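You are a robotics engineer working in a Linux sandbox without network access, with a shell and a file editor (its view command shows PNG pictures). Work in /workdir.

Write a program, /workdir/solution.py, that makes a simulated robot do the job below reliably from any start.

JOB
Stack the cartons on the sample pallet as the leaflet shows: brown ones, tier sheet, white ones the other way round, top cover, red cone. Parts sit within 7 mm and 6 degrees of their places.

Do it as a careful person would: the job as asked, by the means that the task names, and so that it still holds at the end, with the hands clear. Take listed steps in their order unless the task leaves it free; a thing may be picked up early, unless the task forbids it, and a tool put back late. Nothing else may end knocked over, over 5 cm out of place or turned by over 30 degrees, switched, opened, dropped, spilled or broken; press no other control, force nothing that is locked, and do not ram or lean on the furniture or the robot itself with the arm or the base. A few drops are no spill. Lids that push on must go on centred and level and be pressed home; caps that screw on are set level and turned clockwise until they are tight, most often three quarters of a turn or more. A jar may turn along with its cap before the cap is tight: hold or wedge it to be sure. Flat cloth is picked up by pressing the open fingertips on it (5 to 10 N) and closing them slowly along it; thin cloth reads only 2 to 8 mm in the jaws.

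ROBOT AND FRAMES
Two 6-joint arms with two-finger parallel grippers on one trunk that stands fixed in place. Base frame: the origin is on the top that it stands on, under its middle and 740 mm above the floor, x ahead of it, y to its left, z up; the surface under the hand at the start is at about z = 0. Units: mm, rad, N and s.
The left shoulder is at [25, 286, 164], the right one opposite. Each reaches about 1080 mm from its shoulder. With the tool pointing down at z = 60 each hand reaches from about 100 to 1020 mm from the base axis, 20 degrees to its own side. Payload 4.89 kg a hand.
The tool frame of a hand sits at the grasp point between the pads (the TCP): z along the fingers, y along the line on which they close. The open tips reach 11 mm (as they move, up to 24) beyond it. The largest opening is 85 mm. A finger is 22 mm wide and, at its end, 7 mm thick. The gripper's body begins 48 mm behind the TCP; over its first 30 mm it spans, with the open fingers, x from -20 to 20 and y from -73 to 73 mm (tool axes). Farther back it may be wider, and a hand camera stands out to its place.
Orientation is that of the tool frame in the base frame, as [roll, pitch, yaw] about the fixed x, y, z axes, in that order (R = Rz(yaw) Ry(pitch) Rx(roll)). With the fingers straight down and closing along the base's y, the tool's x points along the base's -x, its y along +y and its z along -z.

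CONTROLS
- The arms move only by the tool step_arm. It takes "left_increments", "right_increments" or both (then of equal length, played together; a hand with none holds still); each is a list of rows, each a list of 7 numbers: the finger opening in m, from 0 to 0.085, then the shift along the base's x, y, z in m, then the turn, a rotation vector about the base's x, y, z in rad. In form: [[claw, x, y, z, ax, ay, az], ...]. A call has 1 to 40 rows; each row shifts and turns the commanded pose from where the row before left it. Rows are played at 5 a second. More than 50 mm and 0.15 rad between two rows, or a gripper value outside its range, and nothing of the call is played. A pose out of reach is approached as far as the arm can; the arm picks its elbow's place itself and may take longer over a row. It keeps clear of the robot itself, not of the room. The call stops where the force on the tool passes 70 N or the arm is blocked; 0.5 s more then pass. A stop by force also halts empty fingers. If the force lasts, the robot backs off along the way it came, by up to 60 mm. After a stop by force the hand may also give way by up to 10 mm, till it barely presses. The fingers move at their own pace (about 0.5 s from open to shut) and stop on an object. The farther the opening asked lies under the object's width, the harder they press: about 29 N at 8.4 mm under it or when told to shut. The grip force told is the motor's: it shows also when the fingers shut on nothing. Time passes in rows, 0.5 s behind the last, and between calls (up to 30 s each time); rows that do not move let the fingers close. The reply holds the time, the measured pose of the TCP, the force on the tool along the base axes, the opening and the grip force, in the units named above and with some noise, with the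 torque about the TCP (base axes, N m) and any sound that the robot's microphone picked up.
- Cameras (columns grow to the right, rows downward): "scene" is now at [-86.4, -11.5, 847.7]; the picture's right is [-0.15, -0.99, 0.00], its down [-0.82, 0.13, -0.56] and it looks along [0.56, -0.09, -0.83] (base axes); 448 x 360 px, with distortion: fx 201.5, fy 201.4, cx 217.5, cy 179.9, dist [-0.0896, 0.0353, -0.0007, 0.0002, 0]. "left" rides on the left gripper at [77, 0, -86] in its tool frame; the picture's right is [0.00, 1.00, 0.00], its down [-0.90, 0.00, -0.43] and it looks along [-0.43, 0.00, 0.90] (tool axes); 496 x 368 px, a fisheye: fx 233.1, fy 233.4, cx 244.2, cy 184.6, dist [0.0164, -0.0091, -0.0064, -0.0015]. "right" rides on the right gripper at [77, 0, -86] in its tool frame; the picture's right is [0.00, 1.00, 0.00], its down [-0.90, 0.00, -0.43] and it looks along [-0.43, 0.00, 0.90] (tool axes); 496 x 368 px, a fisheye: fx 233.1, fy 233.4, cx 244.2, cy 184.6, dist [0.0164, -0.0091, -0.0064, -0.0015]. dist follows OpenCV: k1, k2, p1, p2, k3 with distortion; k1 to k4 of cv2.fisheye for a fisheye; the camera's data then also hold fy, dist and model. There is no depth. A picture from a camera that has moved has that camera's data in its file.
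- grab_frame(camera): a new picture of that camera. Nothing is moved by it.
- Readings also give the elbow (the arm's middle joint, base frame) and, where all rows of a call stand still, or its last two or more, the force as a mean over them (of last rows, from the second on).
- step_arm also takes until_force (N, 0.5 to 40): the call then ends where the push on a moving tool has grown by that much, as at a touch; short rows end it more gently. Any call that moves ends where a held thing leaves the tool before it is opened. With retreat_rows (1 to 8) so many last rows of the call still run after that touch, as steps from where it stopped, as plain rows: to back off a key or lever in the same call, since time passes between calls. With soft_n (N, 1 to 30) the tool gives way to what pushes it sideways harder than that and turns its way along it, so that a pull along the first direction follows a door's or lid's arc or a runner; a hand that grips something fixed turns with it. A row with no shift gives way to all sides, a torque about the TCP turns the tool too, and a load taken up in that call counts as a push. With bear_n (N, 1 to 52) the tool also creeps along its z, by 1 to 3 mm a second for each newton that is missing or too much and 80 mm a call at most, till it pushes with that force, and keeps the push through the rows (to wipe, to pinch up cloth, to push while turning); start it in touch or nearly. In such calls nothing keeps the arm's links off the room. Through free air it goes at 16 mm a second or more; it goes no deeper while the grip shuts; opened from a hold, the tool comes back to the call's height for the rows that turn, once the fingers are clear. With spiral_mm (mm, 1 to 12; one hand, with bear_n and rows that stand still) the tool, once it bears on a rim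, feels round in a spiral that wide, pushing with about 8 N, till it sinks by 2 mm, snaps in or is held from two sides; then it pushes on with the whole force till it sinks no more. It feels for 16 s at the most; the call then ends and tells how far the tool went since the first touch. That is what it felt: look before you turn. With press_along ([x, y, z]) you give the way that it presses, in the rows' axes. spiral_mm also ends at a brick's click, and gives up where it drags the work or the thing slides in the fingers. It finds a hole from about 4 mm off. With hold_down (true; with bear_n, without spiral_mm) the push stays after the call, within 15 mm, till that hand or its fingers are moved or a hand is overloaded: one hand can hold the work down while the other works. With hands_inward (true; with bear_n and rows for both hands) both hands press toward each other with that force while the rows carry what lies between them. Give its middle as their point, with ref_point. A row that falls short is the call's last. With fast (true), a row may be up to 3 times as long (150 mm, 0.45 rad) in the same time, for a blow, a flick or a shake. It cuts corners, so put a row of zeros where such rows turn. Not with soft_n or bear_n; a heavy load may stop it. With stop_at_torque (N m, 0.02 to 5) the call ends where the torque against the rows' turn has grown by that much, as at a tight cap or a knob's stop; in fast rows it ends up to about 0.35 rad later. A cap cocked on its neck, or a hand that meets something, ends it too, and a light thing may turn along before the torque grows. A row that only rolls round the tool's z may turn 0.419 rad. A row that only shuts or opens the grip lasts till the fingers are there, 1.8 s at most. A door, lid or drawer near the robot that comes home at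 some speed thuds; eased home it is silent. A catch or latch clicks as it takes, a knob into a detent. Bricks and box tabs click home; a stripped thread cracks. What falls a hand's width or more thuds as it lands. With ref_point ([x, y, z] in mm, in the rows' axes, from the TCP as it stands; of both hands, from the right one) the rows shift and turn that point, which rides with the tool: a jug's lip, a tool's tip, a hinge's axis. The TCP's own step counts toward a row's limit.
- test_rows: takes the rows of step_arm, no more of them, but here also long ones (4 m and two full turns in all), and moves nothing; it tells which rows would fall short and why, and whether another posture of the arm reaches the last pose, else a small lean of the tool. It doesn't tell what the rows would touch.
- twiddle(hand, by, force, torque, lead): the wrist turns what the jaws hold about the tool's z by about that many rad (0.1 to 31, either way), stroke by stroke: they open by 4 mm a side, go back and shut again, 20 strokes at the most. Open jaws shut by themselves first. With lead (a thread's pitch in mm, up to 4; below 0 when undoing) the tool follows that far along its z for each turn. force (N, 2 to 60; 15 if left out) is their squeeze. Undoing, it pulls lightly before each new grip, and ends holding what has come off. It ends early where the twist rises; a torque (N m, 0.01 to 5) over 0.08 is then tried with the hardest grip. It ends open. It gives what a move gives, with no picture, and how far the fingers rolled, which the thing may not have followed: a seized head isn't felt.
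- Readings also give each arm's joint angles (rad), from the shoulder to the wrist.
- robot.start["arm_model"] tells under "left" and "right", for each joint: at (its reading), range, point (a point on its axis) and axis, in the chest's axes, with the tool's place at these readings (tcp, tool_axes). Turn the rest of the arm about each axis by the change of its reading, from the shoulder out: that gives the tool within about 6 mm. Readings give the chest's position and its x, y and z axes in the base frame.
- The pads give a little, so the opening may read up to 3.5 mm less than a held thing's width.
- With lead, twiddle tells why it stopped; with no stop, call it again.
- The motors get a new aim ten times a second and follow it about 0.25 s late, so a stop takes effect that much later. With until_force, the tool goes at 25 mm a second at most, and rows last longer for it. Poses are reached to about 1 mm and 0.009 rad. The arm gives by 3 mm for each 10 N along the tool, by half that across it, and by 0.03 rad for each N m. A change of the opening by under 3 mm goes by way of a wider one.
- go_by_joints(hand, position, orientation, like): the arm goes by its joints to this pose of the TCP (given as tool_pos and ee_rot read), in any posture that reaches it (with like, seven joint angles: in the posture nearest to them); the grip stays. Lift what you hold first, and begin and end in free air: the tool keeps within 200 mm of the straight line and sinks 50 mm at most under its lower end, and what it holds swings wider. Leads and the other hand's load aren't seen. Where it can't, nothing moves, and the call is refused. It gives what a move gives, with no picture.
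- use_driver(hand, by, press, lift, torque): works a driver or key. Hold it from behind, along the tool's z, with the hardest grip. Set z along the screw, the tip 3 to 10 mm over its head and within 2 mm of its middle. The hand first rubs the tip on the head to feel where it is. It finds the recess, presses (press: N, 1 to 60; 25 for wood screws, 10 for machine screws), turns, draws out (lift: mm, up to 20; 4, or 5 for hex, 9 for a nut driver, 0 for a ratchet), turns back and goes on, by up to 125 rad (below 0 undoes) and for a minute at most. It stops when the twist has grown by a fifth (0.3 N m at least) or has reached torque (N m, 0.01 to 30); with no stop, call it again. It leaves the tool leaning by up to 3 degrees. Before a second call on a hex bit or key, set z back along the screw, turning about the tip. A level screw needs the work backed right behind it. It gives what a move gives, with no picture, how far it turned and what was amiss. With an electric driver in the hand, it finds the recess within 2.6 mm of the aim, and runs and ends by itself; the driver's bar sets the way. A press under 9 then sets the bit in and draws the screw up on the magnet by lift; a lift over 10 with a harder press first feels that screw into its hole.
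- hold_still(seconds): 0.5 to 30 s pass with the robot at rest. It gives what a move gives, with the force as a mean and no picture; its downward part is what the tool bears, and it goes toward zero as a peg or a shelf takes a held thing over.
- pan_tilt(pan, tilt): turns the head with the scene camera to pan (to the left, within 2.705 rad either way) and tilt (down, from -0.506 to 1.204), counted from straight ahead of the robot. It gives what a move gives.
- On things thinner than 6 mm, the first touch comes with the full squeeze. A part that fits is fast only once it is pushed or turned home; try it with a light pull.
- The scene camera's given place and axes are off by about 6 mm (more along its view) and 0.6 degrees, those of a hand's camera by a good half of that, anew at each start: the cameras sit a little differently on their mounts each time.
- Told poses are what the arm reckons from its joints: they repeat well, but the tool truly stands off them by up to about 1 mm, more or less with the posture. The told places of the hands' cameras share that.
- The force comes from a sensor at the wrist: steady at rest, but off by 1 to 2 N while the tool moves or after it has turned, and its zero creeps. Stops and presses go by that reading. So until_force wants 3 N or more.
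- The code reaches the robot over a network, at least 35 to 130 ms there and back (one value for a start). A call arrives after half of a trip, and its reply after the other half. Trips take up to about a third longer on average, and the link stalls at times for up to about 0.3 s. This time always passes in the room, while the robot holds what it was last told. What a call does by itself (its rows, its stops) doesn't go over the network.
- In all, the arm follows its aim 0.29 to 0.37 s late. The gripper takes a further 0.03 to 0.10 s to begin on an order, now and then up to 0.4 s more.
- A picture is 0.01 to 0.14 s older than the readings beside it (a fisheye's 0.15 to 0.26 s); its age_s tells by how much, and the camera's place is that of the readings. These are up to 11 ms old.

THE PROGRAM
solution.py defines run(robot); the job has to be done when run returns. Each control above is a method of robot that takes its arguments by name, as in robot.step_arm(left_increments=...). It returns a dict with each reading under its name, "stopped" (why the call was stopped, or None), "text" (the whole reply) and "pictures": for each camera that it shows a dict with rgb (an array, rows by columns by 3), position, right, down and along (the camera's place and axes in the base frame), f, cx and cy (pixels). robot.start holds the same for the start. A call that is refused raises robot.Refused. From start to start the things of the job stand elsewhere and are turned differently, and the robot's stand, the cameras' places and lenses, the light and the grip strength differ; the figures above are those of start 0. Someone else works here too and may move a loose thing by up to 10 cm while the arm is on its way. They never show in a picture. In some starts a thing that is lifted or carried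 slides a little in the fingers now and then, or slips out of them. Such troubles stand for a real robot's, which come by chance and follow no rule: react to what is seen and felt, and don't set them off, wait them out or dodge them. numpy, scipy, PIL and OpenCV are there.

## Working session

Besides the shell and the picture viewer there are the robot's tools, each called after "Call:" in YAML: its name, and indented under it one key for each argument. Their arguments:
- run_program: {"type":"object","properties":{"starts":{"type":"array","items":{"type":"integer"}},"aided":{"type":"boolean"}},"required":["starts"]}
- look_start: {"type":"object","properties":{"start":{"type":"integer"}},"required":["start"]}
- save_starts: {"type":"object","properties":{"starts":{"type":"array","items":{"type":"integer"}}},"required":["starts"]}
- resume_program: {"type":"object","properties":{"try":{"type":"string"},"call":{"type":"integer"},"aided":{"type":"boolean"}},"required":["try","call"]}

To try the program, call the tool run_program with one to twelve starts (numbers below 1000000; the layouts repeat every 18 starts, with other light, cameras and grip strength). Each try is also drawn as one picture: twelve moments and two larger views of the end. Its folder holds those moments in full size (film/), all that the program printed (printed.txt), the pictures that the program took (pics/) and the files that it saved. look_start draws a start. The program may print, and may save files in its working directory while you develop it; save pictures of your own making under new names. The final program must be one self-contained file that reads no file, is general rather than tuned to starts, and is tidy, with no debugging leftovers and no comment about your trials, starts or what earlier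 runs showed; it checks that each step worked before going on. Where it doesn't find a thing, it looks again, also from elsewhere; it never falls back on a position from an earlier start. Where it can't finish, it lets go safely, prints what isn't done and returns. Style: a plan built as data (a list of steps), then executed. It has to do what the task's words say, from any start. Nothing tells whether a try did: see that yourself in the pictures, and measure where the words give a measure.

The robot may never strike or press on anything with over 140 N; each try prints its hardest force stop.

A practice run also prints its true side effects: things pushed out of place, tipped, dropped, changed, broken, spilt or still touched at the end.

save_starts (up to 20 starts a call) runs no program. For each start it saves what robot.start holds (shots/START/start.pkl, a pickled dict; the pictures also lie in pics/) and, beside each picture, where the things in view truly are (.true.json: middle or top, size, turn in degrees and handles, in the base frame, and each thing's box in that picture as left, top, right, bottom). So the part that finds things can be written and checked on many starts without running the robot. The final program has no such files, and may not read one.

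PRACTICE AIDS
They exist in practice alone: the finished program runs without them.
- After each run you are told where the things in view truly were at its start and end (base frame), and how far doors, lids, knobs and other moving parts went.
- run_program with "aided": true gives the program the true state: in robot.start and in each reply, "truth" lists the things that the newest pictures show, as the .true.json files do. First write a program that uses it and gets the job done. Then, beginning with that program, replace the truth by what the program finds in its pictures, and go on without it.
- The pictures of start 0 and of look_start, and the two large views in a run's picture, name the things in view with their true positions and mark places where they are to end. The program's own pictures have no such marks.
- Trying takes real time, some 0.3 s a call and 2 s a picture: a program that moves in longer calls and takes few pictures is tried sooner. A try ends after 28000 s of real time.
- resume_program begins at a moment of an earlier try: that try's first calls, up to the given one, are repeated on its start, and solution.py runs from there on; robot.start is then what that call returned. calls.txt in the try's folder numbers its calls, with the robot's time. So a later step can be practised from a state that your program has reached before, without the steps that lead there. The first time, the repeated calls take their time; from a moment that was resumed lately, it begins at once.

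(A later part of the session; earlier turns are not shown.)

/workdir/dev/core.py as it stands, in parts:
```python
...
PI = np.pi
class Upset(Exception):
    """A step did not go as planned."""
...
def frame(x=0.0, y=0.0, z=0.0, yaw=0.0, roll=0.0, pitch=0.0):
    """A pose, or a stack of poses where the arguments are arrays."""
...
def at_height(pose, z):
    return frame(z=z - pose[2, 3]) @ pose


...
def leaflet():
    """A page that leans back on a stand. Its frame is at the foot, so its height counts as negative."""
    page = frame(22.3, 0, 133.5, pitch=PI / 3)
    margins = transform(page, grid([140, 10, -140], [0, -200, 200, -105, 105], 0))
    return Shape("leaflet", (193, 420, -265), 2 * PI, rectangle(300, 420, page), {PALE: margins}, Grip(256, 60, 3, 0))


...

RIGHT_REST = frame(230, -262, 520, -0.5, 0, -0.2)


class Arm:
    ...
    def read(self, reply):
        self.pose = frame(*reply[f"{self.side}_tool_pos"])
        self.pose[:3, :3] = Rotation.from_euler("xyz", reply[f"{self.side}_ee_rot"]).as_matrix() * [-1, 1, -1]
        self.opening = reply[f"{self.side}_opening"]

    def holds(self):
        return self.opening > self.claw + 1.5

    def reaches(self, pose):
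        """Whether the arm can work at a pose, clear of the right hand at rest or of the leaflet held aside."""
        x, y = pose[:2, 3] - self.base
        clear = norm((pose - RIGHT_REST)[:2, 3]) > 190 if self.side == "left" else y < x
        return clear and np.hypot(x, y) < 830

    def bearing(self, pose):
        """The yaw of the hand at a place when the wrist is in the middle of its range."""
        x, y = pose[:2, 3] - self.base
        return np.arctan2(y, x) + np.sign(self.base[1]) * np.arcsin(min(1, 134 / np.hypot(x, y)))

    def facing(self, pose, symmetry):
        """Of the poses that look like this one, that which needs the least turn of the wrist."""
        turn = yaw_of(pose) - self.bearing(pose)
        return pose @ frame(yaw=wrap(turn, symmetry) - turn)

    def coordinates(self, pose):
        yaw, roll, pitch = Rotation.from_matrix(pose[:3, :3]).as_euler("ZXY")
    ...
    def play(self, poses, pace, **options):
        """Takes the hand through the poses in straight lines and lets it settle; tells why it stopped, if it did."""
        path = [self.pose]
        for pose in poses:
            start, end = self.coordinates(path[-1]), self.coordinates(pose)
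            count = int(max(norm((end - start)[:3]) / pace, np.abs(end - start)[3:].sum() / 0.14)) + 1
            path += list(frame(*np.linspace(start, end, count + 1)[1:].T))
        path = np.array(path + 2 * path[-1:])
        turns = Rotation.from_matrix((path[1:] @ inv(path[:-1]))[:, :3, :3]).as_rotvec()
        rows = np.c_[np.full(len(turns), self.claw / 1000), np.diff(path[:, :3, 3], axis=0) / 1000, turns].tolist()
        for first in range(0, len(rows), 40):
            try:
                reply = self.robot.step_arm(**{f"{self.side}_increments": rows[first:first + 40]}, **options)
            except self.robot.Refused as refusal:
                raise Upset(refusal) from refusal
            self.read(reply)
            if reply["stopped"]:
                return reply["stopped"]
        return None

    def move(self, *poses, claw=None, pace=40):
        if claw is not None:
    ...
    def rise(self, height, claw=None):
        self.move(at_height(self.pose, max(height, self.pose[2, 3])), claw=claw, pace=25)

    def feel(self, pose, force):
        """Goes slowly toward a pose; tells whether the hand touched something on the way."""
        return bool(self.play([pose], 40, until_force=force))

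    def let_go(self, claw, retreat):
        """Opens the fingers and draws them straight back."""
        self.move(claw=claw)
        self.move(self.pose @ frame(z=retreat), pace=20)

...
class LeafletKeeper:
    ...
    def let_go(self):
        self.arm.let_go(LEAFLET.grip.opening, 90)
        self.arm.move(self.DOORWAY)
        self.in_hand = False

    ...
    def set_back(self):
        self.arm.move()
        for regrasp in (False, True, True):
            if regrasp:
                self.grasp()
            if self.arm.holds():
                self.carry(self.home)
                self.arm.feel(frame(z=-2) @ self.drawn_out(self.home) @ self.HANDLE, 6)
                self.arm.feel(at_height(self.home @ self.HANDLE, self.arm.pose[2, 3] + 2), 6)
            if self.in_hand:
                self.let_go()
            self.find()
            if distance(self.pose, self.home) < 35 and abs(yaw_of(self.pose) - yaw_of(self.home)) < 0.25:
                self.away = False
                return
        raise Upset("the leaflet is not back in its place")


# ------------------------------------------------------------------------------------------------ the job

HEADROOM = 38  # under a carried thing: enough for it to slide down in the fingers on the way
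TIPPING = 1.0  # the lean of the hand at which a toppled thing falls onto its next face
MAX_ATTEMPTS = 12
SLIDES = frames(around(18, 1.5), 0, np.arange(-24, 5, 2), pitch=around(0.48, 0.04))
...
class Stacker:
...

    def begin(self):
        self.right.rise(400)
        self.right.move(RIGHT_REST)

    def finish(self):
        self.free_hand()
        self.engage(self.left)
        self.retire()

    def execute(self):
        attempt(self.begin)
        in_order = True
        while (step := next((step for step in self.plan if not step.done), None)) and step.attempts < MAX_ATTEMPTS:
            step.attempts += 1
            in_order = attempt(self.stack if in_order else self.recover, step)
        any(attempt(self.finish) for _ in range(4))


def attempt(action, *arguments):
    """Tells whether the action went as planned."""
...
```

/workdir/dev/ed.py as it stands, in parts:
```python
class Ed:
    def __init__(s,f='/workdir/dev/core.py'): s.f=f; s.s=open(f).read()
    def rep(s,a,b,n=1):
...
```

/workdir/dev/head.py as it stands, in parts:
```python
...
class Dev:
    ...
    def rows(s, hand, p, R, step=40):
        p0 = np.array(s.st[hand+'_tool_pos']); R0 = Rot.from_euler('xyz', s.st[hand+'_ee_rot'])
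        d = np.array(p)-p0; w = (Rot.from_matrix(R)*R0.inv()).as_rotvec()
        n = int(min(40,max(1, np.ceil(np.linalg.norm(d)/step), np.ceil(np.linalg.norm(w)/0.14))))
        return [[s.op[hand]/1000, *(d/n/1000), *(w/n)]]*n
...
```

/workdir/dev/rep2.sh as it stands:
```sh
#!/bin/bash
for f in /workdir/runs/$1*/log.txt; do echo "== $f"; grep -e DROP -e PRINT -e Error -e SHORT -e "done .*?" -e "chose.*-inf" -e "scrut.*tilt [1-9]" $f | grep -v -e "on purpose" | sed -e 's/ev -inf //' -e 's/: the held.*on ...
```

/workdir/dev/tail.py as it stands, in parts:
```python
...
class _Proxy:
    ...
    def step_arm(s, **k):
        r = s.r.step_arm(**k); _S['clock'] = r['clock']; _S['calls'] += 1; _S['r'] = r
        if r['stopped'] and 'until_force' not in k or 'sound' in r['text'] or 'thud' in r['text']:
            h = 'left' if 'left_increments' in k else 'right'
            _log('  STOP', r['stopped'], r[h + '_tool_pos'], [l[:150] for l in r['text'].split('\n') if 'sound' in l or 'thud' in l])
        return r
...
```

View /workdir/runs/039_start120/film.png

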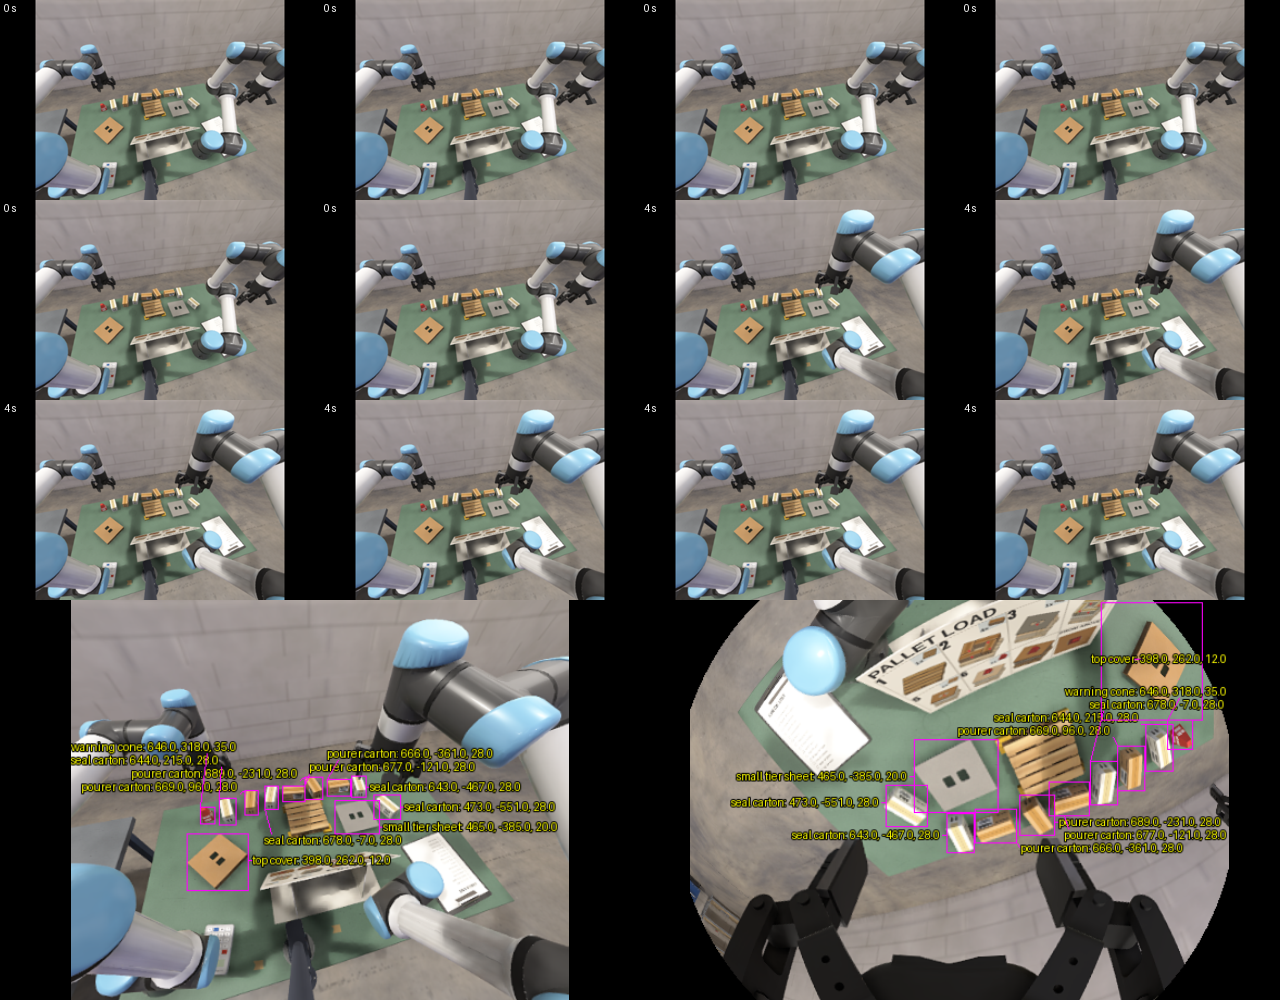

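```bash
cd /workdir && cat dev/ed.py && python3 - <<'E'
import sys
sys.path.insert(0,'/workdir/dev')
p='/workdir/dev/core.py'; s=open(p).read()
def rep(a,b):
    global s
    assert s.count(a)==1,(s.count(a),a); s=s.replace(a,b)
rep('''RIGHT_REST = frame(230, -262, 520, -0.5, 0, -0.2)
''','''RIGHT_REST = frame(230, -262, 520, -0.5, 0, -0.2)
POSTURE = [0, 0, 0, PI / 2, PI / 2, PI / 2, 0]  # joint angles of an arm that reaches forward with its elbow up
''')
rep('''        self.opening = reply[f"{self.side}_opening"]

''','''        self.opening = reply[f"{self.side}_opening"]
        self.joints = np.array(reply[f"{self.side}_joint angles"])

    def order(self, control, **arguments):
        """Calls a control that moves the arm; tells why it stopped, if it did."""
        try:
            reply = control(**arguments)
        except self.robot.Refused as refusal:
            raise Upset(refusal) from refusal
        self.read(reply)
        return reply["stopped"]

    def unfold(self, lift):
        """Swings an arm that stands in another posture, from which straight moves lead nowhere, to above its rest."""
        if np.abs(self.joints - POSTURE).max() > PI / 2:
            rest = frame(z=lift) @ self.way_out[-1]
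            angles = Rotation.from_matrix(rest[:3, :3] * [-1, 1, -1]).as_euler("xyz")
            if stopped := self.order(self.robot.go_by_joints, hand=self.side, position=rest[:3, 3].tolist(),
                                     orientation=angles.tolist(), like=POSTURE):
                raise Upset(stopped)

''')
rep('''            try:
                reply = self.robot.step_arm(**{f"{self.side}_increments": rows[first:first + 40]}, **options)
            except self.robot.Refused as refusal:
                raise Upset(refusal) from refusal
            self.read(reply)
            if reply["stopped"]:
                return reply["stopped"]
        return None
''','''            options[f"{self.side}_increments"] = rows[first:first + 40]
            if stopped := self.order(self.robot.step_arm, **options):
                return stopped
        return None
''')
rep('''        raise Upset("the leaflet is not back in its place")
''','''        raise Upset("the leaflet is not back in its place")

    def leave(self):
        """Sets the leaflet down where it is held."""
        if self.in_hand:
            self.arm.feel(at_height(self.arm.pose, self.HANDLE[2, 3] - 2), 6)
            self.let_go()
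''')
rep('''    def begin(self):
        self.right.rise(400)
''','''    def begin(self, lift):
        for arm in (self.left, self.right):
            arm.unfold(lift)
        self.right.rise(400)
''')
rep('''    def execute(self):
        attempt(self.begin)
        in_order = True
        while (step := next((step for step in self.plan if not step.done), None)) and step.attempts < MAX_ATTEMPTS:
            step.attempts += 1
            in_order = attempt(self.stack if in_order else self.recover, step)
        any(attempt(self.finish) for _ in range(4))
''','''    def work(self):
        in_order = True
        while (step := next((step for step in self.plan if not step.done), None)) and step.attempts < MAX_ATTEMPTS:
            step.attempts += 1
            in_order = attempt(self.stack if in_order else self.recover, step)

    def execute(self):
        if any(attempt(self.begin, lift) for lift in (0, 80, 160)):
            self.work()
        if not any(attempt(self.finish) for _ in range(4)):
            attempt(self.leaflet.leave)
''')
# keep begin / work / finish in reading order
i=s.index('    def finish(self):'); j=s.index('    def work(self):'); k=s.index('    def execute(self):')
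s=s[:i]+s[j:k]+s[i:j]+s[k:]
open(p,'w').write(s)
E
cp dev/core.py solution.py; awk 'length>120' solution.py; python3 -c "import solution"; tail -52 solution.py; dev/rep2.sh 030 | grep -v scrut | cut -c1-170 | head -60
```

```text
class Ed:
    def __init__(s,f='/workdir/dev/core.py'): s.f=f; s.s=open(f).read()
    def rep(s,a,b,n=1):
        assert s.s.count(a)==n,(a,s.s.count(a)); s.s=s.s.replace(a,b)
    def span(s,a,z,b):
        """replace from the start of a up to (not including) z"""
        assert s.s.count(a)==1,(a,s.s.count(a)); i=s.s.index(a); j=s.s.index(z,i+len(a)) if z else len(s.s); s.s=s.s[:i]+b+s.s[j:]
    def save(s):
        open(s.f,'w').write(s.s)
        open('/workdir/solution.py','w').write(open('/workdir/dev/core.py').read()+open('/workdir/dev/tail.py').read())
        if self.arm.holds():
            self.set_down()
        self.arm.rise(max(self.stack_height() + 60, 160))

    def recover(self, step):
        """Looks at how things stand around the hand and on the pallet after an upset."""
        self.free_hand()
        if self.arm.calibrated:
            spot = self.arm.pose
            if any(other.laid for other in self.plan if other.shape is step.shape):
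                self.inspect(step.shape)
            self.scrutinise(step.shape, spot)

    def begin(self, lift):
        for arm in (self.left, self.right):
            arm.unfold(lift)
        self.right.rise(400)
        self.right.move(RIGHT_REST)

    def work(self):
        in_order = True
        while (step := next((step for step in self.plan if not step.done), None)) and step.attempts < MAX_ATTEMPTS:
            step.attempts += 1
            in_order = attempt(self.stack if in_order else self.recover, step)

    def finish(self):
        self.free_hand()
        self.engage(self.left)
        self.retire()

    def execute(self):
        if any(attempt(self.begin, lift) for lift in (0, 80, 160)):
            self.work()
        if not any(attempt(self.finish) for _ in range(4)):
            attempt(self.leaflet.leave)


def attempt(action, *arguments):
    """Tells whether the action went as planned."""
    try:
        action(*arguments)
    except Upset as upset:
        print("Upset:", upset)
        return False
    return True


def run(robot):
    stacker = Stacker(robot, make_plan())
    stacker.execute()
    undone = [step.name for step in stacker.plan if not step.done] + ["setting the leaflet back"] * stacker.leaflet.away
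    print("Not done: " + ", ".join(undone) if undone else "Done: the pallet is stacked.")
== /workdir/runs/030_start103/log.txt
 92 c34 DROP hemmed [679 318 55 156 0 0 ] 9.188138345761416
 157 c62 chose left brown [680 317 54 156 -0 -0 ] sup 0.81 ERR [ 0 -0 -0 -0] tilt 0
 167 c69 Upset: the fingers met something at the brown
 187 c80 chose left brown [681 318 55 156 -0 0 ] sup 0.72 ERR [ 1 0 -0 -0] tilt 0
 187 c80 drag
 234 c91 chose left brown [682 336 55 154 1 -0] sup 0.77 ERR [ 0 -1 0 0] tilt 0
 413 c168 DROP hemmed [ 652 -411 55 10 0 0 ] 4.621170291733507
 432 c179 chose right brown [ 651 -410 55 9 0 0] sup 0.85 ERR [ 0 -0 -0 0] tilt 0
 432 c179 drag
 481 c190 chose right brown [ 629 -387 55 -173 -0 -0] sup 0.89 ERR [ 1 -0 -0 -0] tilt 0
 597 c247 DROP hemmed [ 619 -665 55 155 0 0 ] 8.378411291915072
 611 c255 chose right white [ 631 -606 56 155 -0 0] sup 0.79 ERR [ 1 -0 0 0] tilt 0
 611 c255 drag
 667 c266 chose right white [ 601 -573 55 -23 0 -0] sup 0.86 ERR [ 1 -0 -0 0 ] tilt 0
 727 c286 chose right white [ 619 -665 54 -24 0 0 ] sup 0.81 ERR [ 1 -0 -0 0] tilt 0
 825 c334 DROP hemmed [573 343 55 164 0 0 ] 6.305532549665943
 844 c345 chose left white [573 342 55 -15 0 -0 ] sup 0.87 ERR [ 0 -0 -0 0] tilt 0
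 844 c345 drag
 902 c356 chose left white [543 330 55 164 0 -0] sup 0.92 ERR [ 0 -0 -0 -0] tilt 0
 966 c376 chose left white [571 402 55 164 -0 0] sup 0.90 ERR [ 0 -0 -0 -0] tilt 0
1008 c401 Upset: the top cover is not where it was
1022 c409 chose left top cover [542 112 22 114 -0 -0 ] sup 0.98 ERR [ 0 -0 -1 -0] tilt 0
1092 c448 Done: the pallet is stacked.
== /workdir/runs/030_start106/log.txt
 94 c34 DROP hemmed [611 337 55 173 0 0 ] 3.573993331192797
 107 c42 chose left brown [610 337 56 -6 -1 0] sup 0.85 ERR [-0 -1 0 0] tilt 0
 107 c42 drag
 149 c53 chose left brown [579 370 55 169 0 0] sup 0.85 ERR [-0 -0 -0 -0] tilt 0
 365 c150 DROP hemmed [ 643 -490 55 88 0 0 ] 5.362275016799805
 382 c161 chose right brown [ 641 -490 55 -91 -0 -0] sup 0.78 ERR [-0 -0 -0 -0] tilt 0
 382 c161 drag
 423 c172 chose right brown [ 623 -491 55 87 -0 0] sup 0.81 ERR [-0 -0 -0 -0] tilt 0
 537 c229 DROP hemmed [ 458 -599 55 144 0 0 ] 2.5481932155331215
 550 c237 chose right white [ 473 -546 56 143 1 0] sup 0.76 ERR [-1 -1 0 -0] tilt 0
 550 c237 drag
 606 c248 chose right white [ 457 -503 55 143 -0 -0] sup 0.91 ERR [-0 0 -0 0] tilt 0
 667 c268 chose right white [ 457 -600 55 144 0 -0] sup 0.76 ERR [-1 0 0 0 ] tilt 0
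 764 c316 DROP hemmed [611 344 55 173 0 0 ] 10.808245214649071
 785 c327 chose left white [611 344 55 173 0 -0] sup 0.90 ERR [-0 -0 0 -0] tilt 0
 785 c327 drag
 843 c338 chose left white [593 285 55 -6 -1 0] sup 0.80 ERR [-0 -0 0 -0] tilt 0
 907 c358 chose left white [587 369 55 173 -0 -0] sup 0.87 ERR [-0 0 0 0] tilt 0
1005 c417 Done: the pallet is stacked.
== /workdir/runs/030_start107/log.txt
 98 c34 DROP hemmed [631 428 55 19 0 0 ] 2.18206723674467
 157 c62 chose left brown [ 630 429 55 -160 -0 -0] sup 0.81 ERR [-0 1 -0 -0] tilt 0
 168 c69 Upset: the fingers met something at the brown
 189 c80 chose left brown [630 429 56 19 0 0] sup 0.75 ERR [-0 1 0 -0] tilt 0
 189 c80 drag
 229 c91 chose left brown [584 430 56 19 0 0] sup 0.77 ERR [-0 0 0 -0] tilt 0
 409 c168 DROP hemmed [ 683 -658 55 174 0 0 ] 4.519081044721858
 430 c179 chose right brown [ 683 -659 55 -6 -0 0] sup 0.89 ERR [-0 -1 -0 0] tilt 0
 430 c179 drag
 468 c190 chose right brown [ 640 -678 55 -6 -0 0] sup 0.79 ERR [-0 -1 -0 -0 ] tilt 0
 575 c247 DROP hemmed [ 669 -540 55 174 0 0 ] 10.723466669726585
 589 c255 chose right white [ 669 -540 54 174 0 -0] sup 0.86 ERR [-0 -1 -0 0] tilt 0
 589 c255 drag
 645 c266 chose right white [ 648 -516 54 -9 0 0] sup 0.91 ERR [-1 -1 -0 -0] tilt 0
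 706 c286 chose right white [ 681 -602 54 174 0 -0] sup 0.86 ERR [-0 -2 -0 -0] tilt 0
```

```bash
cd /workdir && cat dev/core.py dev/tail.py > solution.py
```

```text
(no output)
```

Call:
run_program:
  starts: [120,1038,1128,124]
  aided: true

```text
start 120: the program ran to its end; ended at 520 s after 268 calls; force stops 0; side effects: none; picture: runs/040_start120/film.png
truly, at the start (base frame, mm): pourer carton middle [689.0, -231.0, 28.0], turned -170.0 degrees; pourer carton middle [677.0, -121.0, 28.0], turned 81.0 degrees; pourer carton middle [666.0, -361.0, 28.0], turned -92.0 degrees; pourer carton middle [669.0, 96.0, 28.0], turned 173.0 degrees; seal carton middle [644.0, 215.0, 28.0], turned -172.0 degrees; seal carton middle [643.0, -467.0, 28.0], turned 171.0 degrees; seal carton middle [678.0, -7.0, 28.0], turned -15.0 degrees; seal carton middle [473.0, -551.0, 28.0], turned 21.0 degrees; small tier sheet middle [465.0, -385.0, 20.0], turned 90.0 degrees; top cover middle [398.0, 262.0, 12.0], turned 41.0 degrees; warning cone middle [646.0, 318.0, 35.0], turned 10.0 degrees; clipboard middle [120.0, -650.0, 9.0], turned 96.0 degrees
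truly, at the end (base frame, mm): pourer carton middle [463.0, -123.0, 64.0], turned 90.0 degrees; pourer carton middle [495.0, -206.0, 64.0], turned 0.0 degrees; seal carton middle [494.0, -94.0, 123.0], turned 180.0 degrees; seal carton middle [548.0, -207.0, 123.0], turned 180.0 degrees; seal carton middle [464.0, -176.0, 123.0], turned 90.0 degrees; small tier sheet middle [522.0, -150.0, 93.0], turned 90.0 degrees; top cover middle [521.0, -150.0, 142.0], turned 90.0 degrees; warning cone middle [521.0, -150.0, 188.0], turned 0.0 degrees
Done: the pallet is stacked.

start 1038: the program ran to its end; ended at 551 s after 284 calls; force stops 0; side effects: none; picture: runs/040_start1038/film.png
truly, at the start (base frame, mm): pourer carton middle [689.0, -231.0, 28.0], turned -170.0 degrees; pourer carton middle [677.0, -121.0, 28.0], turned 81.0 degrees; pourer carton middle [666.0, -361.0, 28.0], turned -92.0 degrees; pourer carton middle [669.0, 96.0, 28.0], turned 173.0 degrees; seal carton middle [644.0, 215.0, 28.0], turned -172.0 degrees; seal carton middle [643.0, -467.0, 28.0], turned 171.0 degrees; seal carton middle [678.0, -7.0, 28.0], turned -15.0 degrees; seal carton middle [473.0, -551.0, 28.0], turned 21.0 degrees; small tier sheet middle [465.0, -385.0, 20.0], turned 90.0 degrees; top cover middle [398.0, 262.0, 12.0], turned 41.0 degrees; warning cone middle [646.0, 318.0, 35.0], turned 10.0 degrees; clipboard middle [120.0, -650.0, 9.0], turned 96.0 degrees; sample pallet middle [520.0, -150.0, 18.0], turned 90.0 degrees
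truly, at the end (base frame, mm): pourer carton middle [463.0, -122.0, 64.0], turned 90.0 degrees; pourer carton middle [491.0, -208.0, 64.0], turned 180.0 degrees; seal carton middle [493.0, -93.0, 123.0], turned 180.0 degrees; seal carton middle [545.0, -207.0, 123.0], turned 180.0 degrees; seal carton middle [462.0, -178.0, 123.0], turned 90.0 degrees; small tier sheet middle [519.0, -151.0, 93.0], turned 90.0 degrees; top cover middle [519.0, -149.0, 142.0], turned 90.0 degrees; warning cone middle [519.0, -149.0, 188.0], turned 0.0 degrees
Done: the pallet is stacked.

start 1128: the program ran to its end; ended at 1173 s after 459 calls; force stops 0; side effects: none; picture: runs/040_start1128/film.png
truly, at the start (base frame, mm): pourer carton middle [689.0, -231.0, 28.0], turned -170.0 degrees; pourer carton middle [677.0, -121.0, 28.0], turned 81.0 degrees; pourer carton middle [666.0, -361.0, 28.0], turned -92.0 degrees; pourer carton middle [669.0, 96.0, 28.0], turned 173.0 degrees; seal carton middle [644.0, 215.0, 28.0], turned -172.0 degrees; seal carton middle [643.0, -467.0, 28.0], turned 171.0 degrees; seal carton middle [678.0, -7.0, 28.0], turned -15.0 degrees; seal carton middle [473.0, -551.0, 28.0], turned 21.0 degrees; small tier sheet middle [465.0, -385.0, 20.0], turned 90.0 degrees; top cover middle [398.0, 262.0, 12.0], turned 41.0 degrees; warning cone middle [646.0, 318.0, 35.0], turned 10.0 degrees; clipboard middle [120.0, -650.0, 9.0], turned 96.0 degrees; sample pallet middle [520.0, -150.0, 18.0], turned 90.0 degrees
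truly, at the end (base frame, mm): pourer carton middle [578.0, -178.0, 64.0], turned -90.0 degrees; pourer carton middle [464.0, -123.0, 64.0], turned 90.0 degrees; pourer carton middle [494.0, -207.0, 64.0], turned 0.0 degrees; pourer carton middle [470.0, 447.0, 28.0], turned -87.0 degrees; seal carton middle [647.0, -94.0, 48.0], turned 0.0 degrees; seal carton middle [547.0, -207.0, 119.0], turned 180.0 degrees; seal carton middle [464.0, -174.0, 119.0], turned 89.0 degrees; seal carton middle [573.0, 12.0, 25.0], turned 21.0 degrees; small tier sheet middle [521.0, 458.0, 43.0], turned -177.0 degrees; top cover middle [398.0, 262.0, 12.0], turned 41.0 degrees; warning cone middle [646.0, 318.0, 35.0], turned 10.0 degrees
Not done: white carton 3, white carton 4, top cover, red cone

start 124: the program ran to its end; ended at 651 s after 295 calls; force stops 0; side effects: none; picture: runs/040_start124/film.png
truly, at the start (base frame, mm): pourer carton middle [619.0, -319.0, 28.0], turned -179.0 degrees; pourer carton middle [716.0, -195.0, 28.0], turned -95.0 degrees; pourer carton middle [662.0, -388.0, 28.0], turned -177.0 degrees; pourer carton middle [674.0, -20.0, 28.0], turned 66.0 degrees; seal carton middle [649.0, 194.0, 28.0], turned -178.0 degrees; seal carton middle [699.0, -491.0, 28.0], turned 88.0 degrees; seal carton middle [594.0, 285.0, 28.0], turned -6.0 degrees; seal carton middle [475.0, -546.0, 28.0], turned -36.0 degrees; small tier sheet middle [465.0, -385.0, 20.0], turned 90.0 degrees; top cover middle [460.0, 112.0, 12.0], turned 27.0 degrees; warning cone middle [639.0, 95.0, 35.0], turned -106.0 degrees; leaflet middle [195.0, -140.0, 133.0], turned 88.0 degrees; sample pallet middle [520.0, -150.0, 18.0], turned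 90.0 degrees
truly, at the end (base frame, mm): pourer carton middle [493.0, -206.0, 64.0], turned 180.0 degrees; pourer carton middle [463.0, -122.0, 64.0], turned 90.0 degrees; seal carton middle [493.0, -93.0, 123.0], turned 180.0 degrees; seal carton middle [464.0, -176.0, 123.0], turned -90.0 degrees; seal carton middle [546.0, -207.0, 123.0], turned 0.0 degrees; small tier sheet middle [521.0, -150.0, 93.0], turned 90.0 degrees; top cover middle [520.0, -150.0, 142.0], turned 90.0 degrees; warning cone middle [520.0, -149.0, 188.0], turned -90.0 degrees
Done: the pallet is stacked.
```

```bash
cd /workdir && cp dev/core.py solution.py; grep -n "STEP\|PRINT\|STOP" runs/040_start1128/log.txt | cut -c1-200 | head -70; echo; dev/rep2.sh 040 | awk '/start124/{f=1} f' | cut -c1-170 | head -30
```

```text
1:   6.0 c2 STEP brown carton 1
40:  89.5 c37 STEP brown carton 2
52: 119.5 c57 STEP brown carton 3
93: 206.2 c97 STEP brown carton 4
107: 240.4 c117 STEP tier sheet
118: 267.9 c137 STEP white carton 1
129: 295.6 c157 STEP white carton 2
141: 326.7 c177 STEP white carton 3
148: 345.0 c189   STOP stopped in row 12 (right hand): the held thing left the tool; the commanded pose is now the measured one [533.0, -303.8, 235.3] ['heard: thud']
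149: 345.0 c189 PRINT Upset: stopped in row 12 (right hand): the held thing left the tool; the commanded pose is now the measured one
154: 363.4 c200 STEP white carton 3
167: 423.3 c220 STEP white carton 4
176: 468.4 c243   STOP stopped in row 11 (left hand): the held thing left the tool; the commanded pose is now the measured one [573.8, 47.1, 236.5] ['heard: thud']
177: 468.4 c243 PRINT Upset: stopped in row 11 (left hand): the held thing left the tool; the commanded pose is now the measured one
184: 486.1 c254 STEP white carton 4
193: 568.0 c280 STEP white carton 4
210: 643.5 c307 STEP white carton 2
227: 723.2 c340 STEP white carton 3
233: 765.9 c351 PRINT Upset: the white carton is not where it was
243: 826.8 c369 STEP white carton 3
247: 867.1 c377 PRINT Upset: the left hand does not get to its goal
257: 925.8 c395 STEP white carton 3
261: 966.2 c403 PRINT Upset: the left hand does not get to its goal
271:1026.2 c421 STEP white carton 3
275:1066.9 c429 PRINT Upset: the left hand does not get to its goal
285:1126.5 c447 STEP white carton 3
289:1166.6 c455 PRINT Upset: the left hand does not get to its goal
290:1173.4 c458 PRINT Not done: white carton 3, white carton 4, top cover, red cone

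== /workdir/runs/040_start124/log.txt
 521 c236 chose left white [ 648 194 56 -178 1 0] sup 0.80 ERR [-0 -0 0 -0] tilt 0
 650 c295 Done: the pallet is stacked.
```

View /workdir/runs/040_start1128/film.png

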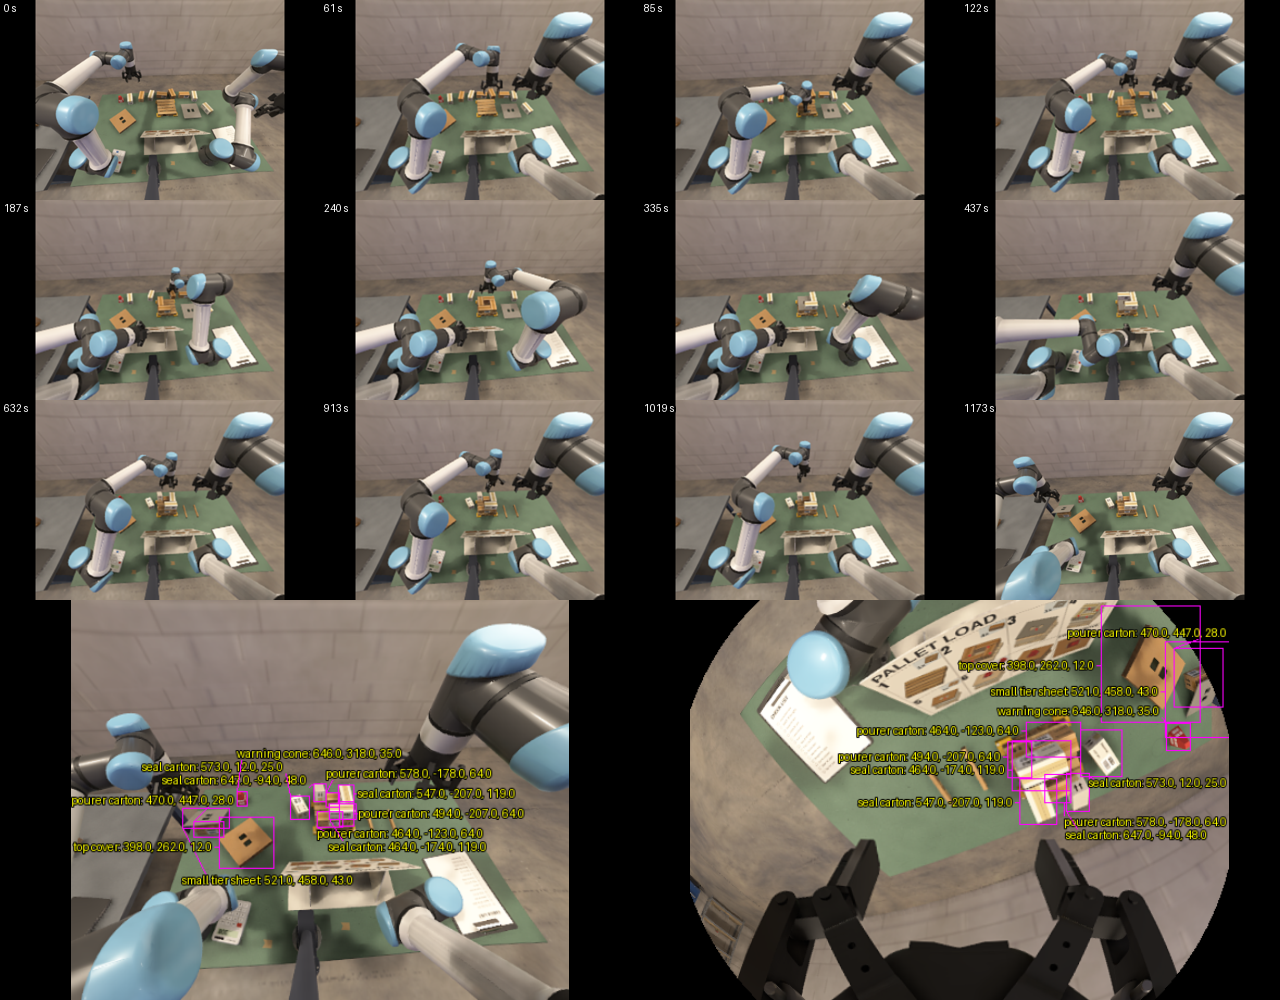

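```bash
cd /workdir && sed -n '167,250p' runs/040_start1128/log.txt | sed 's/  */ /g' | cut -c1-190; cat dev/mont.py dev/show.py | head -60; sed -n '1,42p' runs/040_start124/log.txt | grep loose | sed 's/  */ /g' | cut -c1-150
```

```text
 423.3 c220 STEP white carton 4
 437.4 c225 feel True short by [-0.1 -0.4 2.1] op 2.9 grip 36.8 F [0.1, 0.5, -1.8] [-0.05, 0.18, -0.05]
 440.0 c226 feel False short by [-0.3 -0.1 -0.6] op 2.9 grip 36.6 F [-0.1, 0.2, -2.9] [0.0, 0.13, -0.01]
 450.0 c231 chose left white carton [644.6 214.7 55. 8.3 0. 0. ] sup 0.99 ev 57 ERR [ 0.6 -0.3 -0.5 0.3] tilt 0
 450.0 c231 hold [-12. 0. 9. -0. 0. 0.] 0 0
 455.5 c234 pick pic 61 white carton [644.4 215.1 55. 8.4 0. 0. ] sup 0.97 ev 55 ERR [ 0.4 0.1 -0.5 0.4] tilt 0
 457.2 c236 pick pic 62 white carton [644.6 215.3 55. 8.3 0. 0. ] sup 0.93 ev 51 ERR [ 0.6 0.3 -0.5 0.3] tilt 0
 461.1 c238 feel False short by [0.2 0. 0.5] op 60.3 grip 0.1 F [-0.1, -0.2, -0.5] [0.04, -0.03, 0.0]
 465.3 c242 check_hold pic 63 white carton [644.7 215.7 138.3 8.4 0.2 0.3] sup 0.91 ev 59 ERR [ 0.6 -0.2 -1.2 0.4] tilt 0 inhand [-11.9 0.3 7. 0. -0.1 0. ]
 468.4 c243 STOP stopped in row 11 (left hand): the held thing left the tool; the commanded pose is now the measured one [573.8, 47.1, 236.5] ['heard: thud']
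 468.4 c243 PRINT Upset: stopped in row 11 (left hand): the held thing left the tool; the commanded pose is now the measured one
 472.9 c247 inspect pic 64 white carton [ 463.7 -178.3 150. 89.6 0. 0. ] sup 0.99 ev 56 ERR [-0.3 -0.3 -0.5 -0.4] tilt 0
 472.9 c247 inspect pic 64 white carton [ 547.3 -208. 150. 179.9 0. 0. ] sup 0.98 ev 55 ERR [ 0.3 -1. -0.5 -0.1] tilt 0
 472.9 c247 inspect pic 64 white carton [ 578.5 -124.3 150. -90.3 0. 0. ] sup 0.98 ev 53 ERR [ 0.5 -0.3 -0.5 -0.3] tilt 0
 472.9 c247 done xxxxxxxx...
 486.1 c254 scrut white carton [ 610.4 135.6 55.4 -175.6 -0.4 -0.6] sup 0.88 ev -inf ERR [ 0.2 -0.2 -0.1 0.4] tilt 0
 486.1 c254 scrut white carton/foot1.6 [491.9 -94. 94.6 179.4 -0.9 -0.2] sup 0.61 ev -inf ERR [ 27.8 84.5 -55.8 89.4] tilt 0
 486.1 c254 STEP white carton 4
 486.1 c254 chose left white carton/foot1.6 [491.9 -94. 94.6 179.4 -0.9 -0.2] sup 0.61 ev -inf ERR [ 27.8 84.5 -55.8 89.4] tilt 0
 486.1 c254 hold [-24. 0. 9. 180. 0. 0.] 0 0
 524.3 c260 clearing [511.6 430.3 50.6 -71.4 -57.3 0. ]
 527.9 c263 pick pic 71 white carton/foot1.6 [ 492.2 -93.7 94.7 -179.9 -0.9 -0.2] sup 0.67 ev 13 ERR [ 28.1 84.8 -55.8 90.1] tilt 0
 529.9 c265 pick pic 72 white carton/foot1.6 [ 492. -93.5 94.7 -179.8 -0.9 -0.2] sup 0.58 ev 9 ERR [ 27.9 84.9 -55.8 90.2] tilt 0
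 534.4 c267 feel False short by [ 0.3 -0.3 0.1] op 60.1 grip 0.1 F [0.3, -0.2, -0.2] [0.04, 0.04, 0.0]
 548.9 c271 feel True short by [-0.2 -0.7 93.1] op 49.1 grip 22.6 F [-0.1, 0.2, 1.7] [-0.02, -0.06, 0.06]
 568.0 c280 scrut white carton [ 610.4 135.6 55.4 -175.6 -0.4 -0.6] sup 0.88 ev -inf ERR [ 0.2 -0.2 -0.1 0.4] tilt 0
 568.0 c280 STEP white carton 4
 568.0 c280 chose left white carton [ 610.4 135.6 55.4 -175.6 -0.4 -0.6] sup 0.88 ev -inf ERR [ 0.2 -0.2 -0.1 0.4] tilt 0
 568.0 c280 hold [-12. 0. 9. 180. 0. 0.] 0 0
 603.6 c283 pick pic 76 white carton [ 610.4 135.6 55.4 -175.8 -0.4 -0.6] sup 0.78 ev 55 ERR [ 0.1 -0.2 -0.1 0.2] tilt 0
 605.4 c285 pick pic 77 white carton [ 610.1 135.8 55.4 -175.9 -0.4 -0.6] sup 0.83 ev 63 ERR [-0.2 -0. -0.1 0.1] tilt 0
 609.4 c287 feel False short by [0.1 0.5 0. ] op 60.3 grip 0.1 F [0.5, -0.4, 0.4] [0.06, 0.08, 0.0]
 613.6 c291 check_hold pic 78 white carton [608.4 136.5 134. 4.1 -0.2 -5.1] sup 0.94 ev 35 ERR [ 0.8 -0.4 -1.4 0.1] tilt 4 inhand [-13.5 0.3 2.7 -0. -0.6 -5.7]
 618.6 c294 check_hold pic 79 white carton [492.4 -93.9 248.3 -0.2 0.1 -5.7] sup 0.89 ev 32 ERR [ 1.1 0.1 -1. -0.2] tilt 5 inhand [-13.6 0.3 3. -0.1 -0.1 -6.1]
 625.6 c296 feel True short by [ 0.5 -0.5 4.9] op 48.9 grip 23.0 F [0.4, -0.1, 1.1] [0.02, -0.02, 0.01]
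 630.1 c300 inspect pic 80 white carton [ 463.9 -175.2 150. 88.8 0. 0. ] sup 0.75 ev 34 ERR [-0.1 -1.2 3.5 -0.2] tilt 0
 630.1 c300 inspect pic 80 white carton [ 547.5 -200.5 150. 174.3 0. 0. ] sup 0.75 ev 33 ERR [ 0.5 0.5 3.5 -0.7] tilt 0
 630.1 c300 inspect pic 80 white carton [ 575.1 -124.9 150. -88.5 0. 0. ] sup 0.00 ev -inf ERR [ 28.1 76.1 3.5 -83.5] tilt 0
 630.1 c300 inspect pic 80 white carton [494.8 -95.6 150. -0.3 0. 0. ] sup 0.00 ev -inf ERR [ 30.8 78.4 3.5 -89.3] tilt 0
 643.5 c307 scrut white carton/foot1.6 [658.9 -95. 73.2 179.6 0. -24.7] sup 0.89 ev -inf ERR [ 0.3 -1. 0.2 179.6] tilt 155
 643.5 c307 scrut white carton/foot-1.6 [573.5 11. 49.9 21. 0.2 0.8] sup 0.84 ev -inf ERR [ 0.1 -1.1 -0.1 0. ] tilt 90
 643.5 c307 scrut white carton [ 547.7 -201.8 146.4 174.4 0. -0.2] sup 0.75 ev -inf ERR [ 0.6 -0.8 -0.1 -0.6] tilt 0
 643.5 c307 done xxxxxx???..
 643.5 c307 STEP white carton 2
 643.5 c307 chose left white carton [ 547.7 -201.8 146.4 174.4 0. -0.2] sup 0.75 ev -inf ERR [ 0.6 -0.8 -0.1 -0.6] tilt 0
 643.5 c307 hold [ 0. 0. 9. 180. 0. 0.] 0 0
 682.3 c313 clearing [580. 159.9 55. -13.2 0. 0. ]
 685.6 c316 pick pic 87 white carton [ 547.5 -201.4 146.4 174.4 0. -0.2] sup 0.79 ev 57 ERR [ 0.4 -0.3 -0.1 -0.6] tilt 0
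 687.3 c318 pick pic 88 white carton [ 547.5 -201.2 146.4 174.3 0. -0.2] sup 0.77 ev 54 ERR [ 0.4 -0.2 -0.1 -0.7] tilt 0
 691.5 c320 feel False short by [-0. 0.3 -0.5] op 60.1 grip 0.1 F [-0.2, -0.2, 0.1] [0.03, -0.03, -0.01]
 695.7 c324 check_hold pic 89 white carton [ 547.7 -200.9 229.7 -5.6 0.1 0.3] sup 0.94 ev 58 ERR [ 0.5 0.1 -0.8 0.4] tilt 0 inhand [0.5 0.3 7.6 0.2 0.3 0.3]
 698.7 c327 check_hold pic 90 white carton [ 547.8 -207.6 243.3 -0.1 0.5 0.6] sup 0.95 ev 58 ERR [ 0.5 -0.4 -1.2 -0.1] tilt 1 inhand [0.7 0.1 7.7 0.3 0.3 0.3]
 705.4 c329 feel True short by [ 0.2 -0.3 5.2] op 49.1 grip 23.7 F [-0.2, -0.3, 0.9] [0.06, 0.02, 0.0]
 709.8 c333 inspect pic 91 white carton [ 464. -175.2 150. 88.7 0. 0. ] sup 0.74 ev 33 ERR [ 0. -1.2 3.5 -0.3] tilt 0
 709.8 c333 inspect pic 91 white carton [ 546.7 -206.6 150. 179.8 0. 0. ] sup 0.75 ev 33 ERR [-0.3 0.4 3.5 -0.2] tilt 0
 709.8 c333 inspect pic 91 white carton [ 575.3 -127.7 150. -89.6 0. 0. ] sup 0.00 ev -inf ERR [ 28.3 79.3 3.5 -89.6] tilt 0
 709.8 c333 inspect pic 91 white carton [494.4 -94.9 150. 1.1 0. 0. ] sup 0.00 ev -inf ERR [ 30.4 79.1 3.5 -87.9] tilt 0
 723.2 c340 scrut white carton/foot-1.6 [573.3 10.9 50.2 21. 0.2 0.8] sup 0.84 ev -inf ERR [-0. -1.1 0.2 0. ] tilt 90
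 723.2 c340 scrut white carton/foot1.6 [648.2 -95. 70.9 179.4 -0.1 -11.9] sup 0.62 ev -inf ERR [ -4.4 -0.8 -4. 179.4] tilt 155
 723.2 c340 done xxxxxxx??..
 723.2 c340 STEP white carton 3
 723.2 c340 chose left white carton/foot1.6 [648.2 -95. 70.9 179.4 -0.1 -11.9] sup 0.62 ev -inf ERR [ -4.4 -0.8 -4. 179.4] tilt 155
 723.2 c340 hold [ 0. 0. 9. 180. 0. 0.] 0 0
 759.9 c346 clearing [ 550.8 166.8 50.6 -103.2 -57.3 0. ]
 763.9 c349 pick pic 98 white carton/foot1.6 [650.3 -94.9 70.5 179.8 -0.2 -11.9] sup 0.58 ev 18 ERR [ -2.4 -0.8 -4.4 179.8] tilt 155
 765.9 c351 pick pic 99 white carton/foot1.6 [649.4 -94.4 70.7 179.7 -0.2 -11.9] sup 0.45 ev 5 ERR [ -3.2 -0.3 -4.2 179.7] tilt 155
 765.9 c351 PRINT Upset: the white carton is not where it was
 771.7 c355 inspect pic 100 white carton [ 464.1 -175. 150. 88.8 0. 0. ] sup 0.75 ev 34 ERR [ 0.1 -1. 3.5 -0.2] tilt 0
 771.7 c355 inspect pic 100 white carton [ 546.9 -206.4 150. 179.8 0. 0. ] sup 0.75 ev 34 ERR [-0.1 0.6 3.5 -0.2] tilt 0
 771.7 c355 inspect pic 100 white carton [ 575.5 -120.3 150. -89.3 0. 0. ] sup 0.00 ev -inf ERR [ 28.5 86.7 3.5 -89.3] tilt 0
 771.7 c355 inspect pic 100 white carton [494.8 -95.3 150. -0.4 0. 0. ] sup 0.00 ev -inf ERR [ 30.8 78.7 3.5 -89.4] tilt 0
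 785.0 c362 scrut white carton/foot1.6 [658.7 -95. 73.7 -0.3 0. 24.8] sup 0.89 ev -inf ERR [ 0.2 -1. 0.7 -0.3] tilt 155
 785.0 c362 scrut white carton/foot-1.6 [573.3 10.7 50.6 21.1 0.3 0.9] sup 0.84 ev -inf ERR [-0.1 -1.4 0.6 0.1] tilt 90
 785.0 c362 done xxxxxxx??..
 826.8 c369 scrut white carton/foot-1.6 [573. 11.2 49.7 20.4 0.8 -1. ] sup 0.80 ev -inf ERR [ 0.3 -0.3 -0.3 -0.6] tilt 90
 826.8 c369 scrut white carton/foot1.6 [658.8 -94.9 72.8 179.8 -0.1 -24.7] sup 0.75 ev -inf ERR [ 0.3 -0.8 -0.2 179.8] tilt 155
 826.8 c369 STEP white carton 3
 826.8 c369 chose left white carton/foot1.6 [658.8 -94.9 72.8 179.8 -0.1 -24.7] sup 0.75 ev -inf ERR [ 0.3 -0.8 -0.2 179.8] tilt 155
 826.8 c369 hold [ 0. 0. 9. 180. 0. 0.] 0 0
 863.9 c375 clearing [ 550.8 166.8 50.6 -103.2 -57.3 0. ]
 867.1 c377 PRINT Upset: the left hand does not get to its goal
 871.4 c381 inspect pic 110 white carton [ 464.3 -175.6 150. 88.8 0. 0. ] sup 0.74 ev 33 ERR [ 0.3 -1.6 3.5 -0.2] tilt 0
 871.4 c381 inspect pic 110 white carton [ 546.9 -206.9 150. 179.8 0. 0. ] sup 0.75 ev 33 ERR [-0.1 0.1 3.5 -0.2] tilt 0
 871.4 c381 inspect pic 110 white carton [ 575.3 -120.5 150. -88.6 0. 0. ] sup 0.00 ev -inf ERR [ 28.3 86.5 3.5 -88.6] tilt 0
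import pickle,cv2,numpy as np,json
for g in range(3):
    rows=[]
    for s in range(g*6,g*6+6):
        d=pickle.load(open(f'shots/{s}/start.pkl','rb'))
        im=d['pictures']['scene']['rgb'][:,:,::-1]
        im=cv2.resize(im,None,fx=1.45,fy=1.45,interpolation=cv2.INTER_CUBIC)
        im=cv2.resize(im,(650,522))
        cv2.putText(im,str(s),(10,30),0,1,(0,0,255),2)
        rows.append(im)
    cv2.imwrite(f'dev/m{g}.png',np.vstack([np.hstack(rows[:3]),np.hstack(rows[3:])]))
d=pickle.load(open(f'shots/0/start.pkl','rb'))
for c in d['pictures']:
    cv2.imwrite(f'dev/s0_{c}.png',cv2.resize(d['pictures'][c]['rgb'][:,:,::-1],None,fx=3,fy=3,interpolation=cv2.INTER_CUBIC))
for s in range(18):
    d=pickle.load(open(f'shots/{s}/start.pkl','rb'))
    T={}
    for c in ['scene','left','right']:
        for t in json.load(open(f'shots/{s}/pics/000_{c}.true.json'))['things']:
            T[(t['name'],tuple(t['centre']))]=t
    print('START',s,d['left_tool_pos'],d['right_tool_pos'],d['head pan, tilt'],d['chest position'],[ (p['rgb'].shape,p['f']) for p in d['pictures'].values()])
    for k in sorted(T):
        t=T[k]
        if s<6 or 'carton' not in t['name']: print('  ',t['name'],t['centre'],t['size'],t['yaw'],t['tilt'],t['foot_top_z'],{a:b for a,b in t.items() if a not in('name','centre','size','yaw','tilt','foot_top_z','box')})
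import pickle,cv2,numpy as np,sys
P=pickle.load(open(sys.argv[1],'rb')); sc=float(sys.argv[2]); nc=int(sys.argv[3])
idx=[int(a) for a in sys.argv[4:]] or range(len(P))
ims=[]
for i in idx:
    im=cv2.resize(P[i]['rgb'][:,:,::-1],(int(496*sc),int(368*sc)),interpolation=cv2.INTER_CUBIC); cv2.putText(im,f"{i} {P[i].get('tag','')}",(3,16),0,0.55,(0,255,255),1); ims.append(im)
while len(ims)%nc: ims.append(ims[0]*0)
cv2.imwrite('dev/t.png',np.vstack([np.hstack(ims[i:i+nc]) for i in range(0,len(ims),nc)]))
 41.7 c17 loose top cover [460.4 112. 23. 116.6 0. 0. ] sup 0.99 ev 71 ERR [ 0.4 0. -0.5 -0.4] tilt 0
 41.7 c17 loose tier sheet [ 465. -385.5 22. -0.2 0. 0. ] sup 0.98 ev 70 ERR [ 0. -0.5 0. -0.2] tilt 0
 41.7 c17 loose brown carton [674.2 -20.4 55. 66.1 0. 0. ] sup 0.94 ev 51 ERR [ 0.2 -0.4 -0.5 0.1] tilt 0
 41.7 c17 loose brown carton [ 716.6 -195.4 55. 85. 0. 0. ] sup 0.93 ev 51 ERR [ 0.6 -0.4 -0.5 0. ] tilt 0
 41.7 c17 loose brown carton [ 619.8 -319.9 55. 0.5 0. 0. ] sup 0.90 ev 48 ERR [ 0.8 -0.9 -0.5 -0.5] tilt 0
 41.7 c17 loose brown carton [ 662.2 -389. 55. 2.9 0. 0. ] sup 0.99 ev 42 ERR [ 0.2 -1. -0.5 -0.1] tilt 0
 41.7 c17 loose red cone [640.2 94.5 70. 72.8 0. 0. ] sup 0.91 ev 32 ERR [ 1.2 -0.5 0. -1.2] tilt 0
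 41.7 c17 loose white carton [594.9 285.7 55. 173.3 0. 0. ] sup 0.80 ev 26 ERR [ 0.9 0.7 -0.5 -0.7] tilt 0
```

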